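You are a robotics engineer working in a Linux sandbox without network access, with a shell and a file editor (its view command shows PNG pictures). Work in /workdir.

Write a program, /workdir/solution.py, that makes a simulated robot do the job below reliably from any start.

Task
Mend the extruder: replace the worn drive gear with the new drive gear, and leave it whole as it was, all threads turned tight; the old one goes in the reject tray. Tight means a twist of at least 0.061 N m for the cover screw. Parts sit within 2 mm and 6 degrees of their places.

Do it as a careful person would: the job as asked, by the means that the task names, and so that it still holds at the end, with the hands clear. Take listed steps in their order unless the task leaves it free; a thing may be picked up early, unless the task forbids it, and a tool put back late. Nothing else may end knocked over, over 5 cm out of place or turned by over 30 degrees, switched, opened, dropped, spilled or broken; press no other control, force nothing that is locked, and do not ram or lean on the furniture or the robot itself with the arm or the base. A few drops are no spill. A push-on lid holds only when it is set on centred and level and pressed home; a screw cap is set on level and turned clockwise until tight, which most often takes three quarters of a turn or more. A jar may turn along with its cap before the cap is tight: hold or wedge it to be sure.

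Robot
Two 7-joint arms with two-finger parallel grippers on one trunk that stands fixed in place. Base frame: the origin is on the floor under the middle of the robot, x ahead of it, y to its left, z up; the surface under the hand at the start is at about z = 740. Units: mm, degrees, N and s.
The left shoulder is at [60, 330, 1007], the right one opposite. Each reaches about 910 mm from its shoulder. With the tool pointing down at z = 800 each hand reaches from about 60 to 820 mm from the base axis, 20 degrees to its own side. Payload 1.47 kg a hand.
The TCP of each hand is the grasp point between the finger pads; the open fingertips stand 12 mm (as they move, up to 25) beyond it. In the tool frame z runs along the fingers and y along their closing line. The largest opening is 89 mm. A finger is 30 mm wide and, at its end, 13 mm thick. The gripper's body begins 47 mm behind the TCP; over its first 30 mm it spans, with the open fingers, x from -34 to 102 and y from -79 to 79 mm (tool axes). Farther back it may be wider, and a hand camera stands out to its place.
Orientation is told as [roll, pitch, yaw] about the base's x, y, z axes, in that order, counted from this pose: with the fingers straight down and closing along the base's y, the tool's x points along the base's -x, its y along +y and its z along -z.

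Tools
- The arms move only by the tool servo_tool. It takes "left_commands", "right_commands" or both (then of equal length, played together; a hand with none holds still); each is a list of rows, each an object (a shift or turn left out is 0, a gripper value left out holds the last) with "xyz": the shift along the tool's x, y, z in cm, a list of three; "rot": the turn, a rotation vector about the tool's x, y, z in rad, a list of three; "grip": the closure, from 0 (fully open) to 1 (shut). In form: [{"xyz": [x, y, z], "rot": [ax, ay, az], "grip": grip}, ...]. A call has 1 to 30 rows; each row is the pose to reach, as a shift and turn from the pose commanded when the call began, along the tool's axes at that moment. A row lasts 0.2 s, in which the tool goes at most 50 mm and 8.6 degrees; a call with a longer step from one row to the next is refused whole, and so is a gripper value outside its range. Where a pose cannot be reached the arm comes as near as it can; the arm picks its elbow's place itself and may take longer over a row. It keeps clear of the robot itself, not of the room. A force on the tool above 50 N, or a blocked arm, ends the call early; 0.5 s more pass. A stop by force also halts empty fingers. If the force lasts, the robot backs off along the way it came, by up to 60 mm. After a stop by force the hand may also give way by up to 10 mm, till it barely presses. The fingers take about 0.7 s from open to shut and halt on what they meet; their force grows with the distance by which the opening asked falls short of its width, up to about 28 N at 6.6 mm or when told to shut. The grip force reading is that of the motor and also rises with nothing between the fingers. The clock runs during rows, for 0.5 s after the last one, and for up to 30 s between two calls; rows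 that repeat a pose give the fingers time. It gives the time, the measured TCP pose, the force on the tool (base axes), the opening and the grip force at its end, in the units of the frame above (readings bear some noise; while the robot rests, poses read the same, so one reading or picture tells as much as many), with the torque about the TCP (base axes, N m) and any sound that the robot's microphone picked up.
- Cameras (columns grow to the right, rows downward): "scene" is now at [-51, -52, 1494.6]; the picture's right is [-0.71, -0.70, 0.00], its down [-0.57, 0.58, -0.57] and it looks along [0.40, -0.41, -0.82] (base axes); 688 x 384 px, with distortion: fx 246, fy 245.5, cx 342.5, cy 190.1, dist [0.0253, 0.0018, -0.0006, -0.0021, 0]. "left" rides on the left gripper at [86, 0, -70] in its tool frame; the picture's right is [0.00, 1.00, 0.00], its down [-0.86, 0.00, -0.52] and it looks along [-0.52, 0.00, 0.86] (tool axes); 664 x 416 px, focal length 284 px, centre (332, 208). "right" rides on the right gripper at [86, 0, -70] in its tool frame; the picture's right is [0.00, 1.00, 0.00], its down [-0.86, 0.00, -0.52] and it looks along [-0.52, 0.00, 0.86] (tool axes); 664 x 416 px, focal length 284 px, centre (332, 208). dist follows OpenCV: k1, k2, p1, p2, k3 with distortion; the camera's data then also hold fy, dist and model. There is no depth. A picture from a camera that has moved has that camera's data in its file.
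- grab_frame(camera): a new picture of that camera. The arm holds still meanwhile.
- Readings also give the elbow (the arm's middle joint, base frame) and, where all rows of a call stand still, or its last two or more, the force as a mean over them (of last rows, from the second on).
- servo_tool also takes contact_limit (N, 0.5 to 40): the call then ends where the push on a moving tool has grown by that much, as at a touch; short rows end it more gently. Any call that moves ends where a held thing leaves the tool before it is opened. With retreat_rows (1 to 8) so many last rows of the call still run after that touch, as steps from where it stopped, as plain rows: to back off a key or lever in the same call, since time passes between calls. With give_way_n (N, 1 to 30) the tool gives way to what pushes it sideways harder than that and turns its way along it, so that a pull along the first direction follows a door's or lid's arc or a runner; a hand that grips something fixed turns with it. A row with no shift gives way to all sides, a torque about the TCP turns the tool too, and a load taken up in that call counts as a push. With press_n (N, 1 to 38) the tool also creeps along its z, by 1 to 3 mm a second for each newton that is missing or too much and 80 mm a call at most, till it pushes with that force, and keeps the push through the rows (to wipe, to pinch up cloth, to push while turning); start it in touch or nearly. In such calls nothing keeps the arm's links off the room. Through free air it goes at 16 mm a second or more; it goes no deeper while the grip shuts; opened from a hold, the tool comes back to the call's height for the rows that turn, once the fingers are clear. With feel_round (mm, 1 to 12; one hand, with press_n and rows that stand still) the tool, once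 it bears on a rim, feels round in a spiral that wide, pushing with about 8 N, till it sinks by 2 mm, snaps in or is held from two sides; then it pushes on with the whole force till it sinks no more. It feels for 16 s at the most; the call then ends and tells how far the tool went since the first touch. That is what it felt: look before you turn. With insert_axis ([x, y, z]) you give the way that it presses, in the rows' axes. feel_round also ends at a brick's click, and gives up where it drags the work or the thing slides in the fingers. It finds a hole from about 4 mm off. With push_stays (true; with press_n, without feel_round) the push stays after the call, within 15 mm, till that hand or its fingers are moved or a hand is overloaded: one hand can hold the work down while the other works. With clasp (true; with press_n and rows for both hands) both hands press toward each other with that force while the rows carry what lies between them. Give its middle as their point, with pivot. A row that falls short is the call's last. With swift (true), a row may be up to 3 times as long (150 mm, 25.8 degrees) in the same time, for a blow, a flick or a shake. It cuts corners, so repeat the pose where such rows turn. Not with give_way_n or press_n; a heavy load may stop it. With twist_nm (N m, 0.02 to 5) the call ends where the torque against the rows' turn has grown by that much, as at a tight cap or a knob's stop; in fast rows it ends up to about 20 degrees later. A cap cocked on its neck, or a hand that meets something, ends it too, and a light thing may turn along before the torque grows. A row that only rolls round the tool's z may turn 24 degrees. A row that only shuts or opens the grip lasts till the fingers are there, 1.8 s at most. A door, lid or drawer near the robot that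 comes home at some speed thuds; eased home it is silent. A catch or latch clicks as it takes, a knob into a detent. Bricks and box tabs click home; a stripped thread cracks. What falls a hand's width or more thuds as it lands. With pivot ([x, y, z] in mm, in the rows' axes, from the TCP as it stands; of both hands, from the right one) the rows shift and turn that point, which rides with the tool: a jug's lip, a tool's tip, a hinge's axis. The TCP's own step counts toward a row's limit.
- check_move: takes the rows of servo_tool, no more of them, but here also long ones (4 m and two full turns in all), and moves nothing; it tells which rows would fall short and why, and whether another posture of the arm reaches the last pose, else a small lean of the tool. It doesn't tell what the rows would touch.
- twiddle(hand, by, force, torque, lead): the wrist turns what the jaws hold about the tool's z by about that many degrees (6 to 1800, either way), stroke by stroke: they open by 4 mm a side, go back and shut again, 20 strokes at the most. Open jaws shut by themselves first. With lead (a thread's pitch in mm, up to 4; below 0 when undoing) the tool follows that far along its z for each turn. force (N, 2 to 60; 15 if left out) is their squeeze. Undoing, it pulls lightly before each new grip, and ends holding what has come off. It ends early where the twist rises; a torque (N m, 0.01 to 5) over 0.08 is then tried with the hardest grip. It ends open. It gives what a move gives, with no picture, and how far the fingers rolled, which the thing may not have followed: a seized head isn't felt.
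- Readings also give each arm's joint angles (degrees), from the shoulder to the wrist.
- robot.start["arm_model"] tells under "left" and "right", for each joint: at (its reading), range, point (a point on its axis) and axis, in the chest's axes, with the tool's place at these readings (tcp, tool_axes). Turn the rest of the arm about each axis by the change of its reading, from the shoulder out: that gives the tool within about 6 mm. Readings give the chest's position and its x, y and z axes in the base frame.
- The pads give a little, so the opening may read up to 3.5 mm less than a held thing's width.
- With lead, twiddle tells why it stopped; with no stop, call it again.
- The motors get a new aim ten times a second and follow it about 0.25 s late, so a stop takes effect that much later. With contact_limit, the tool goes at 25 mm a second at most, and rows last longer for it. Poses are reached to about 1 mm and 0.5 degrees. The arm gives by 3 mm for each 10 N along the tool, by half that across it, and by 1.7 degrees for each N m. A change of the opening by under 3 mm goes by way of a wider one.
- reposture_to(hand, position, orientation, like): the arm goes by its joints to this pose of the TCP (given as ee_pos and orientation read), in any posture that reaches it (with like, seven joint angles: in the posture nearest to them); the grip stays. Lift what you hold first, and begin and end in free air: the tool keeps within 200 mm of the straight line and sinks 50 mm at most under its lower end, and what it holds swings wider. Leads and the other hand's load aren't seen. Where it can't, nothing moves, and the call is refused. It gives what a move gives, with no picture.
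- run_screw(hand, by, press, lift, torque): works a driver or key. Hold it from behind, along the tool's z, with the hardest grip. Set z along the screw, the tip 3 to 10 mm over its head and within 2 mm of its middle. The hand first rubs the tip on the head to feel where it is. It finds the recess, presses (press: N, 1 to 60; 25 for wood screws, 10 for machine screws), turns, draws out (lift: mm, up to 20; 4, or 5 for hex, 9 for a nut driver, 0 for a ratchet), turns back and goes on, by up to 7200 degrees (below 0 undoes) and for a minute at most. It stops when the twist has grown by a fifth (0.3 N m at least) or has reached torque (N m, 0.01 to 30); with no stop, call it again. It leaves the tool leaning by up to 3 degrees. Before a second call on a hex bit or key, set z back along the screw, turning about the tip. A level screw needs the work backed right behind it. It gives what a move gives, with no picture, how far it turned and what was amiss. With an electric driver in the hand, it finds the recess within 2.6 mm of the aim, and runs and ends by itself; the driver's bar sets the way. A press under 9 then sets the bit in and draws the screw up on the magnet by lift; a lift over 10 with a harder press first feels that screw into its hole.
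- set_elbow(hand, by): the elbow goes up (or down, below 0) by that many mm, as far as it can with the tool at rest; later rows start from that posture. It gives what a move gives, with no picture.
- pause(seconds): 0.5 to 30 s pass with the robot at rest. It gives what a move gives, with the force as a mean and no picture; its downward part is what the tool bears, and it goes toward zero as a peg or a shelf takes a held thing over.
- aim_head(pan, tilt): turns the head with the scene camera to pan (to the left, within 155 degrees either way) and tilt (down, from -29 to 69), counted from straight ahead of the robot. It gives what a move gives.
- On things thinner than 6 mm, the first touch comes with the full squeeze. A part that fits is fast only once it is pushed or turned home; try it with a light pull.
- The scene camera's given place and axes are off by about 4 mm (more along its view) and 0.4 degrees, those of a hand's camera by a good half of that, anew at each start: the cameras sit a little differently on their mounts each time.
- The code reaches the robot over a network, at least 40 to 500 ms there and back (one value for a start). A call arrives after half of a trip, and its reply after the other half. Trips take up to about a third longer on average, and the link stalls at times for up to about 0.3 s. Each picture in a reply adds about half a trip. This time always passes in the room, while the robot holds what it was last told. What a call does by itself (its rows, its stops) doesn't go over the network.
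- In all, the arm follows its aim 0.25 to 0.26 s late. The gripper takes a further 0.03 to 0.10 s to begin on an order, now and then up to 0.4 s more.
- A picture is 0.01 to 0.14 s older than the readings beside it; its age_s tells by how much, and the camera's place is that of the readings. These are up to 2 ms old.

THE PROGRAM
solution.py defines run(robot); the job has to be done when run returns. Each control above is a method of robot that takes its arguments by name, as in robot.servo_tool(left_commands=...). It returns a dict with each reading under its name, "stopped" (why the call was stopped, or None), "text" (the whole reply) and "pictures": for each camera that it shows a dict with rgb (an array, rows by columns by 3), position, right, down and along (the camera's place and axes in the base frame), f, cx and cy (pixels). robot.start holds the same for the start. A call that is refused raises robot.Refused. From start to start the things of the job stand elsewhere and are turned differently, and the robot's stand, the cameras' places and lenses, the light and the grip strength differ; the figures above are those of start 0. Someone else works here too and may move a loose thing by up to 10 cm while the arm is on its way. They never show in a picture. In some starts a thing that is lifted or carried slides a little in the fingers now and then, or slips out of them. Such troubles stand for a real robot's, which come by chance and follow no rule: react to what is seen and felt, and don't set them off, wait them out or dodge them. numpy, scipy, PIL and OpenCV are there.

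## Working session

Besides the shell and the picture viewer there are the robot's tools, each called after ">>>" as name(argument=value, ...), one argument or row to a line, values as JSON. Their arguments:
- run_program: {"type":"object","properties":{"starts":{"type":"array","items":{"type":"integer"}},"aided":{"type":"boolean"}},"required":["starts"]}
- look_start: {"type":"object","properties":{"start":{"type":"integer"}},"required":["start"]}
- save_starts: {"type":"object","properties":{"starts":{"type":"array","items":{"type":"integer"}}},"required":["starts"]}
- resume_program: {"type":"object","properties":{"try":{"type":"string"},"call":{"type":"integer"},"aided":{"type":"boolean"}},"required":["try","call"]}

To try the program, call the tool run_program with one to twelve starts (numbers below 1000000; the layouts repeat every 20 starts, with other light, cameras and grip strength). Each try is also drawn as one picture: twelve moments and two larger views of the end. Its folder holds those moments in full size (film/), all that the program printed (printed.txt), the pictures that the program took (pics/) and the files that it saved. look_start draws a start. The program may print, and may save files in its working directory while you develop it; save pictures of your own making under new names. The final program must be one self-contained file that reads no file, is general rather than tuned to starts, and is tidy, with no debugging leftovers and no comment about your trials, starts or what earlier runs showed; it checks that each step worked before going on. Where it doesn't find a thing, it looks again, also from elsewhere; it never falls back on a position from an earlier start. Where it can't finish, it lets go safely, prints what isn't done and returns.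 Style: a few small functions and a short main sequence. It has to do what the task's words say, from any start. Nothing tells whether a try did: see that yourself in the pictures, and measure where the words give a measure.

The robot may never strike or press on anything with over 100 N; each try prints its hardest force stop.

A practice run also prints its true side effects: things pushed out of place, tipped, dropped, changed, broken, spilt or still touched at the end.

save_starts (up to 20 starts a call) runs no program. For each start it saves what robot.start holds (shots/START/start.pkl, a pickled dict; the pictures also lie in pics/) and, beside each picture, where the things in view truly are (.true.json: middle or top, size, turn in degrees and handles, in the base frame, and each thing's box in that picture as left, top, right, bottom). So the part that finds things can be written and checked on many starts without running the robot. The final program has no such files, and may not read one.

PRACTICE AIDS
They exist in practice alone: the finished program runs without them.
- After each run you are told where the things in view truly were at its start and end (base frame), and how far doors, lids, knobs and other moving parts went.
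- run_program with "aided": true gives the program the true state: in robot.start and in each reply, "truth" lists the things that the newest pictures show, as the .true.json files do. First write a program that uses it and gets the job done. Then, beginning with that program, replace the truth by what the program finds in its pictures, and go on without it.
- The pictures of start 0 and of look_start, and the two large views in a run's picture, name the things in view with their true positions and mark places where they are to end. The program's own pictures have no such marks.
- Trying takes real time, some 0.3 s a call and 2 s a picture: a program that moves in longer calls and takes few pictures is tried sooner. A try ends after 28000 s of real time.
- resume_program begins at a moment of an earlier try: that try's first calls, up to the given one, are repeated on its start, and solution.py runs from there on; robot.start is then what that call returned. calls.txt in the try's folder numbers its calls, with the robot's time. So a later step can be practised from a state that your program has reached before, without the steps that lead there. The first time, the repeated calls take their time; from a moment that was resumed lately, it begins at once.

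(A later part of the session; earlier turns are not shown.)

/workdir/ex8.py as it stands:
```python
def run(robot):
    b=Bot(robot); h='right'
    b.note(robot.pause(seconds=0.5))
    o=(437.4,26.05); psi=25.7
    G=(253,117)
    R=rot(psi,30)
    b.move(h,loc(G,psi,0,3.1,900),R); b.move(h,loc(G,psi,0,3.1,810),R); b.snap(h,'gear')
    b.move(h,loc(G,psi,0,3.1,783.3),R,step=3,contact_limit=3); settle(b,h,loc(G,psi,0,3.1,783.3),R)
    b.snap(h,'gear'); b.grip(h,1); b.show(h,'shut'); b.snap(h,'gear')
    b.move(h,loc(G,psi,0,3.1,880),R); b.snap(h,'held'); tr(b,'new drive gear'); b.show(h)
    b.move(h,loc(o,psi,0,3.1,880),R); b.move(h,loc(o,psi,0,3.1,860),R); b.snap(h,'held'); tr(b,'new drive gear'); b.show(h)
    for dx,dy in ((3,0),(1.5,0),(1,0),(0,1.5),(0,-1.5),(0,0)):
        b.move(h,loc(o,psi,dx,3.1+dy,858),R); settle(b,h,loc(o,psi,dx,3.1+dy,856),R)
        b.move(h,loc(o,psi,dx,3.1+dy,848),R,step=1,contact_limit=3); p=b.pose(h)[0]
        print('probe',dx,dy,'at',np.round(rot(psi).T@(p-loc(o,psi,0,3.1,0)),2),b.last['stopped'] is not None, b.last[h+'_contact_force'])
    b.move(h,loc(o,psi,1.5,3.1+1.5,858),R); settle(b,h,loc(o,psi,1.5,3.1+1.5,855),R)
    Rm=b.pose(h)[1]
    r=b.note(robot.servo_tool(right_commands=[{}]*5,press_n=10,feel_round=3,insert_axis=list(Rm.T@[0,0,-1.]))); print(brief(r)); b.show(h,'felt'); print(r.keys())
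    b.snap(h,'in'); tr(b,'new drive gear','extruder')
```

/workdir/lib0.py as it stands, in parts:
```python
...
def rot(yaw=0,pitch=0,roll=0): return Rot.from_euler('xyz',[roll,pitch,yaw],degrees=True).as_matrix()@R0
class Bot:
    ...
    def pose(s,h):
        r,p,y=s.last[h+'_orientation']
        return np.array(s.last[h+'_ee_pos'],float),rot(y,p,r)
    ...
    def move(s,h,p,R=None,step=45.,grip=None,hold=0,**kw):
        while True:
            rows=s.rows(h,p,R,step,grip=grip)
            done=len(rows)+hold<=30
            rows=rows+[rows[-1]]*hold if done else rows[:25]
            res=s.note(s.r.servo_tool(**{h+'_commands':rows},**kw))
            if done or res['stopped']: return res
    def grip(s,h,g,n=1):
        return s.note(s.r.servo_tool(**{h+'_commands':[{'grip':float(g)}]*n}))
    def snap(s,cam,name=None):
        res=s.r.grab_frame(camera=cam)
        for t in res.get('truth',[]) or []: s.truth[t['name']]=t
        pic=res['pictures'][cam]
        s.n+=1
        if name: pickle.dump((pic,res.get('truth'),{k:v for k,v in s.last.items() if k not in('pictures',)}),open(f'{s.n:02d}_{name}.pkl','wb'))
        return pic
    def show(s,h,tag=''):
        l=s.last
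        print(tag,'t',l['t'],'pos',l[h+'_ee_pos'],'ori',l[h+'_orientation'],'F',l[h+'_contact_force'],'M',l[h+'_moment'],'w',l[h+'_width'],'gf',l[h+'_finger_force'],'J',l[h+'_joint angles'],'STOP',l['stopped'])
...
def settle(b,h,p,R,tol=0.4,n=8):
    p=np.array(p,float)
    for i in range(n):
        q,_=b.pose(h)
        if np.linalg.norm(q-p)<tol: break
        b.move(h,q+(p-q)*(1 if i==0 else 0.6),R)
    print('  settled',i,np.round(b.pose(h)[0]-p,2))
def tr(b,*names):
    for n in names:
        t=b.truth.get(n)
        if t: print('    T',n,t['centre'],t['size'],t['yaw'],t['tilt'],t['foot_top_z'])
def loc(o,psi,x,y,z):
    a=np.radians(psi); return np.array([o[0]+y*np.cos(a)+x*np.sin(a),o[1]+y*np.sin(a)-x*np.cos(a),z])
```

View /workdir/v/a.png

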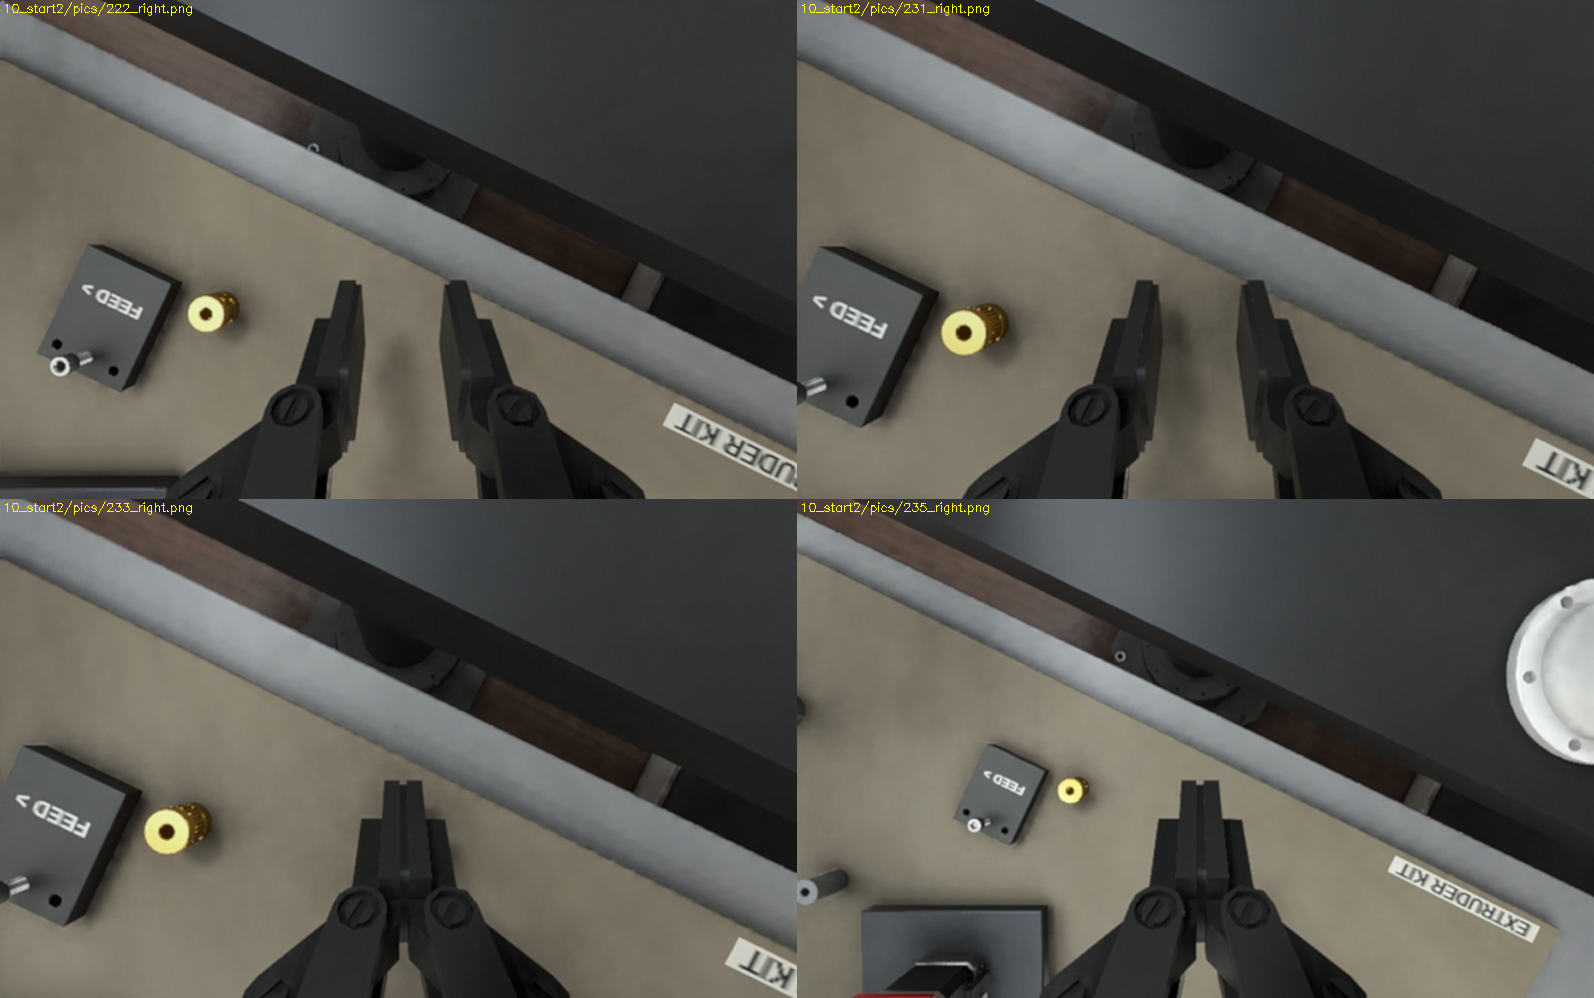

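```bash
cd /workdir; python3 - <<'E'
s=open('ex8.py').read()
s=s.replace("""    G=(253,117)
    R=rot(psi,30)
    b.move(h,loc(G,psi,0,3.1,900),R); b.move(h,loc(G,psi,0,3.1,810),R); b.snap(h,'gear')
    b.move(h,loc(G,psi,0,3.1,783.3),R,step=3,contact_limit=3); settle(b,h,loc(G,psi,0,3.1,783.3),R)
    b.snap(h,'gear'); b.grip(h,1); b.show(h,'shut'); b.snap(h,'gear')
    b.move(h,loc(G,psi,0,3.1,880),R); b.snap(h,'held'); tr(b,'new drive gear'); b.show(h)
""","""    G=(286.8,41.7); ph=-90
    R=rot(ph,30)
    b.move(h,b.pose(h)[0]+[0,0,70]); b.move(h,loc(G,ph,0,3.1,880),R); b.move(h,loc(G,ph,0,3.1,810),R); b.snap(h,'gear')
    b.move(h,loc(G,ph,0,3.1,783.3),R,step=3,contact_limit=3); settle(b,h,loc(G,ph,0,3.1,783.3),R)
    b.snap(h,'gear'); b.grip(h,1); b.show(h,'shut'); b.snap(h,'gear')
    b.move(h,loc(G,ph,0,3.1,880),R); b.snap(h,'held'); tr(b,'new drive gear'); b.show(h)
    R=rot(psi,30)
""")
open('ex8.py','w').write(s)
E
cat lib0.py ex8.py > solution.py
```

```text
(no output)
```

>>> resume_program(
  try="010_start2",
  call=193,
  aided=true,
)

```text
start 2: the program ran to its end; ended at 513 s after 73 calls; force stops 0; side effects: ex gear is still touched; picture: runs/011_start2/film.png
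truly, at the start (base frame, mm): extruder middle [437.0, 26.0, 786.0], turned -64.0 degrees; extruder cover middle [439.0, 26.0, 824.0], turned -64.0 degrees; new drive gear middle [253.0, 117.0, 755.0], turned 148.0 degrees; cover screw middle [456.0, 35.0, 823.0], turned -64.0 degrees; reject top [465.0, -171.0, 752.0], turned -91.0 degrees; hex screwdriver middle [325.0, -159.0, 809.0], turned -91.0 degrees; reject tray middle [465.0, -171.0, 759.0], turned -91.0 degrees; extruder kit board middle [387.0, 30.0, 770.0], turned -91.0 degrees; extruder leaflet middle [679.0, 24.0, 873.0], turned -90.0 degrees
truly, at the end (base frame, mm): extruder middle [437.0, 26.0, 786.0], turned -64.0 degrees; extruder cover middle [311.0, -2.0, 752.0], turned -90.0 degrees; new drive gear middle [437.0, 26.0, 812.0], turned -101.0 degrees; cover screw middle [330.0, -1.0, 758.0], turned 33.0 degrees; worn drive gear middle [463.0, -172.0, 759.0], turned -90.0 degrees; reject top [465.0, -171.0, 752.0], turned -91.0 degrees; extruder kit board middle [387.0, 30.0, 770.0], turned -91.0 degrees; reject tray middle [465.0, -171.0, 759.0], turned -91.0 degrees; hex screwdriver middle [325.0, -159.0, 809.0], turned -91.0 degrees; extruder leaflet middle [679.0, 24.0, 873.0], turned -90.0 degrees
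7, -2.3, -115.2] STOP None
    T new drive gear [286.0, 43.0, 850.0] [16.0, 16.0, 15.0] 145.0 1 [843.0, 858.0]
 t 440.5 pos [286.4, 39.3, 879.4] ori [0.1, 29.8, -90.0] F [-0.5, -0.1, 0.0] M [0.02, -0.01, 0.0] w 16.2 gf 25.7 J [-4.8, -17.9, 60.0, 148.2, 69.2, 33.2, -90.3] STOP None
    T new drive gear [437.0, 28.0, 832.0] [16.0, 16.0, 15.0] -100.0 0 [824.0, 839.0]
 t 445.9 pos [440.4, 29.1, 860.0] ori [0.1, 29.9, 25.8] F [-0.3, 1.7, -0.2] M [-0.01, -0.03, 0.0] w 16.2 gf 25.2 J [11.4, 50.3, 45.2, 74.0, -20.0, 95.6, -149.8] STOP None
  settled 6 [-0.19  0.21 -0.2 ]
probe 3 0 at [ 3.500e-01 -3.040e+00 -8.529e+02] True [-0.3, 0.0, 0.6]
  settled 7 [-0.24 -0.14 -0.7 ]
probe 1.5 0 at [-1.500e-01 -1.700e-01 -8.519e+02] True [-0.5, 1.2, 0.9]
  settled 3 [-0.03 -0.09  0.2 ]
probe 1 0 at [ 2.10e-01 -2.20e-01 -8.48e+02] False [0.4, 2.3, 1.1]
  settled 3 [-0.04  0.06  0.  ]
probe 0 1.5 at [-1.080e+00  3.800e-01 -8.524e+02] True [0.0, -0.4, -0.4]
  settled 4 [0.06 0.26 0.3 ]
probe 0 -1.5 at [ 1.030e+00  6.100e-01 -8.528e+02] True [-0.3, 0.3, 0.1]
  settled 4 [-0.29  0.11  0.  ]
probe 0 0 at [ 4.800e-01 -3.200e-01 -8.473e+02] False [-1.0, 2.4, -0.6]
  settled 7 [ 0.5  -0.19 -0.2 ]
t: 512.1 | right joints allow a turn about the tool's z of: [350.0, -40.0] | the right tool went since the first touch: [-3.1, 0.6, -12.8] | heard: snap | stopped in row 5 (right hand): it sank and bears again, or is held from two sides; the commanded pose is now the measured one
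felt t 512.1 pos [439.9, 27.4, 840.1] ori [-0.3, 29.4, 25.4] F [1.7, 0.6, 0.5] M [0.03, 0.0, 0.0] w 16.2 gf 26.0 J [11.0, 50.7, 44.4, 76.6, -20.6, 92.2, -149.5] STOP stopped in row 5 (right hand): it sank and bears again, or is held from two sides; the commanded pose is now the measured one
dict_keys(['stopped', 'text', 't', 'left_ee_pos', 'left_orientation', 'left_contact_force', 'left_mean force', 'left_moment', 'left_width', 'left_finger_force', 'left_joint angles', 'left_elbow', 'right_ee_pos', 'right_orientation', 'right_contact_force', 'right_mean force', 'right_moment', 'right_width', 'right_finger_force', 'right_joint angles', 'right_elbow', "right joints allow a turn about the tool's z of", 'the right tool went since the first touch', 'chest position', 'chest axes', 'head pan, tilt', 'heard', 'stopped in row 5 (right hand)', 'truth', 'pictures'])
    T new drive gear [437.0, 26.0, 812.0] [16.0, 16.0, 15.0] -101.0 0 [804.0, 819.0]
    T extruder [437.0, 26.0, 786.0] [120.0, 100.0, 77.0] -64.0 0 [748.0, 825.0]
```

```bash
cd /workdir && ls && cat lib0.py && cat geo.py && cat ex8.py
```

```text
ex1.py
ex2.py
ex3.py
ex4.py
ex5.py
ex6.py
ex7.py
ex8.py
fit0.py
fit1.py
fit2.py
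geo.py
lib0.py
mont.py
pics
runs
shots
solution.py
start0
tab.py
v
import numpy as np, cv2, json, pickle
from scipy.spatial.transform import Rotation as Rot
R0=np.diag([-1.,1.,-1.])
def rot(yaw=0,pitch=0,roll=0): return Rot.from_euler('xyz',[roll,pitch,yaw],degrees=True).as_matrix()@R0
class Bot:
    def __init__(s,robot):
        s.r=robot; s.last=robot.start; s.truth={}; s.n=0; s.note(robot.start)
    def note(s,res):
        s.last=res
        for t in res.get('truth',[]) or []: s.truth[t['name']]=t
        return res
    def pose(s,h):
        r,p,y=s.last[h+'_orientation']
        return np.array(s.last[h+'_ee_pos'],float),rot(y,p,r)
    def rows(s,h,p,R=None,step=45.,ang=8.,grip=None):
        p0,Rc=s.pose(h)
        R=Rc if R is None else R
        d=Rc.T@(np.array(p,float)-p0); rv=Rot.from_matrix(Rc.T@R).as_rotvec()
        n=max(1,int(np.ceil(np.linalg.norm(d)/step)),int(np.ceil(np.degrees(np.linalg.norm(rv))/ang)))
        out=[]
        for i in range(1,n+1):
            r={'xyz':list(map(float,d*i/n/10)),'rot':list(map(float,rv*i/n))}
            if grip is not None: r['grip']=grip
            out.append(r)
        return out
    def move(s,h,p,R=None,step=45.,grip=None,hold=0,**kw):
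        while True:
            rows=s.rows(h,p,R,step,grip=grip)
            done=len(rows)+hold<=30
            rows=rows+[rows[-1]]*hold if done else rows[:25]
            res=s.note(s.r.servo_tool(**{h+'_commands':rows},**kw))
            if done or res['stopped']: return res
    def grip(s,h,g,n=1):
        return s.note(s.r.servo_tool(**{h+'_commands':[{'grip':float(g)}]*n}))
    def snap(s,cam,name=None):
        res=s.r.grab_frame(camera=cam)
        for t in res.get('truth',[]) or []: s.truth[t['name']]=t
        pic=res['pictures'][cam]
        s.n+=1
        if name: pickle.dump((pic,res.get('truth'),{k:v for k,v in s.last.items() if k not in('pictures',)}),open(f'{s.n:02d}_{name}.pkl','wb'))
        return pic
    def show(s,h,tag=''):
        l=s.last
        print(tag,'t',l['t'],'pos',l[h+'_ee_pos'],'ori',l[h+'_orientation'],'F',l[h+'_contact_force'],'M',l[h+'_moment'],'w',l[h+'_width'],'gf',l[h+'_finger_force'],'J',l[h+'_joint angles'],'STOP',l['stopped'])
CAM=np.array([86.,0,-70]); ALONG=np.array([-0.5168,0,0.8561])
def view(target,dist,R):
    return np.array(target,float)-R@(CAM+ALONG*dist)
def brief(r):
    return ' | '.join(l for l in r['text'].split('\n') if not l.startswith(('left_','right_','chest','head')))
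def settle(b,h,p,R,tol=0.4,n=8):
    p=np.array(p,float)
    for i in range(n):
        q,_=b.pose(h)
        if np.linalg.norm(q-p)<tol: break
        b.move(h,q+(p-q)*(1 if i==0 else 0.6),R)
    print('  settled',i,np.round(b.pose(h)[0]-p,2))
def tr(b,*names):
    for n in names:
        t=b.truth.get(n)
        if t: print('    T',n,t['centre'],t['size'],t['yaw'],t['tilt'],t['foot_top_z'])
def loc(o,psi,x,y,z):
    a=np.radians(psi); return np.array([o[0]+y*np.cos(a)+x*np.sin(a),o[1]+y*np.sin(a)-x*np.cos(a),z])
import numpy as np, json, cv2, glob, pickle
def load(f):
    c=json.load(open(f[:-4]+'.json')); c={k:(np.array(v) if isinstance(v,list) else v) for k,v in c.items()}
    c['rgb']=cv2.imread(f)[:,:,::-1].copy(); return c
def ray(c,u,v):
    d=c['along']+c['right']*(u-c['cx'])/c['f']+c['down']*(v-c['cy'])/c['f']; return d/np.linalg.norm(d)
def onz(c,u,v,z):
    d=ray(c,u,v); return c['position']+d*(z-c['position'][2])/d[2]
def proj(c,P):
    d=np.asarray(P,float)-c['position']; z=d@c['along']
    return np.stack([c['cx']+c['f']*(d@c['right'])/z,c['cy']+c['f']*(d@c['down'])/z],-1)
def tri(obs):
    A=np.zeros((3,3));b=np.zeros(3)
    for c,u,v in obs:
        d=ray(c,u,v);M=np.eye(3)-np.outer(d,d);A+=M;b+=M@c['position']
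    P=np.linalg.solve(A,b); return P,[np.round(proj(c,P)-[u,v],1) for c,u,v in obs]
def ortho(c,centre,yaw,z,half=40,ppm=8):
    # picture: right = local x (yaw), up = local y
    n=int(2*half*ppm); a=(np.arange(n)+.5)/ppm-half
    X,Y=np.meshgrid(a,-a); t=np.radians(yaw)
    P=np.stack([centre[0]+X*np.cos(t)-Y*np.sin(t),centre[1]+X*np.sin(t)+Y*np.cos(t),X*0+z],-1)
    uv=proj(c,P).astype(np.float32)
    return cv2.remap(c['rgb'],uv[...,0],uv[...,1],cv2.INTER_CUBIC)
def grid(im,half,ppm,step=10):
    im=im.copy()
    for k in range(-int(half//step)*step,int(half)+1,step):
        p=int(round((k+half)*ppm))
        for q in range(-int(half//step)*step,int(half)+1,step):
            cv2.drawMarker(im,(p,int(round((q+half)*ppm))),(0,255,0),cv2.MARKER_CROSS,6,1)
    return im
def tile(ims,cols,out):
    h=max(i.shape[0] for i in ims); w=max(i.shape[1] for i in ims); rows=(len(ims)+cols-1)//cols
    M=np.zeros((rows*h,cols*w,3),np.uint8)
    for k,i in enumerate(ims):
        if i.ndim==2: i=np.dstack([i]*3)
        r,c=divmod(k,cols); M[r*h:r*h+i.shape[0],c*w:c*w+i.shape[1]]=i
    cv2.imwrite(out,M[:,:,::-1])
def run(robot):
    b=Bot(robot); h='right'
    b.note(robot.pause(seconds=0.5))
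    o=(437.4,26.05); psi=25.7
    G=(286.8,41.7); ph=-90
    R=rot(ph,30)
    b.move(h,b.pose(h)[0]+[0,0,70]); b.move(h,loc(G,ph,0,3.1,880),R); b.move(h,loc(G,ph,0,3.1,810),R); b.snap(h,'gear')
    b.move(h,loc(G,ph,0,3.1,783.3),R,step=3,contact_limit=3); settle(b,h,loc(G,ph,0,3.1,783.3),R)
    b.snap(h,'gear'); b.grip(h,1); b.show(h,'shut'); b.snap(h,'gear')
    b.move(h,loc(G,ph,0,3.1,880),R); b.snap(h,'held'); tr(b,'new drive gear'); b.show(h)
    R=rot(psi,30)
    b.move(h,loc(o,psi,0,3.1,880),R); b.move(h,loc(o,psi,0,3.1,860),R); b.snap(h,'held'); tr(b,'new drive gear'); b.show(h)
    for dx,dy in ((3,0),(1.5,0),(1,0),(0,1.5),(0,-1.5),(0,0)):
        b.move(h,loc(o,psi,dx,3.1+dy,858),R); settle(b,h,loc(o,psi,dx,3.1+dy,856),R)
        b.move(h,loc(o,psi,dx,3.1+dy,848),R,step=1,contact_limit=3); p=b.pose(h)[0]
        print('probe',dx,dy,'at',np.round(rot(psi).T@(p-loc(o,psi,0,3.1,0)),2),b.last['stopped'] is not None, b.last[h+'_contact_force'])
    b.move(h,loc(o,psi,1.5,3.1+1.5,858),R); settle(b,h,loc(o,psi,1.5,3.1+1.5,855),R)
    Rm=b.pose(h)[1]
    r=b.note(robot.servo_tool(right_commands=[{}]*5,press_n=10,feel_round=3,insert_axis=list(Rm.T@[0,0,-1.]))); print(brief(r)); b.show(h,'felt'); print(r.keys())
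    b.snap(h,'in'); tr(b,'new drive gear','extruder')
```

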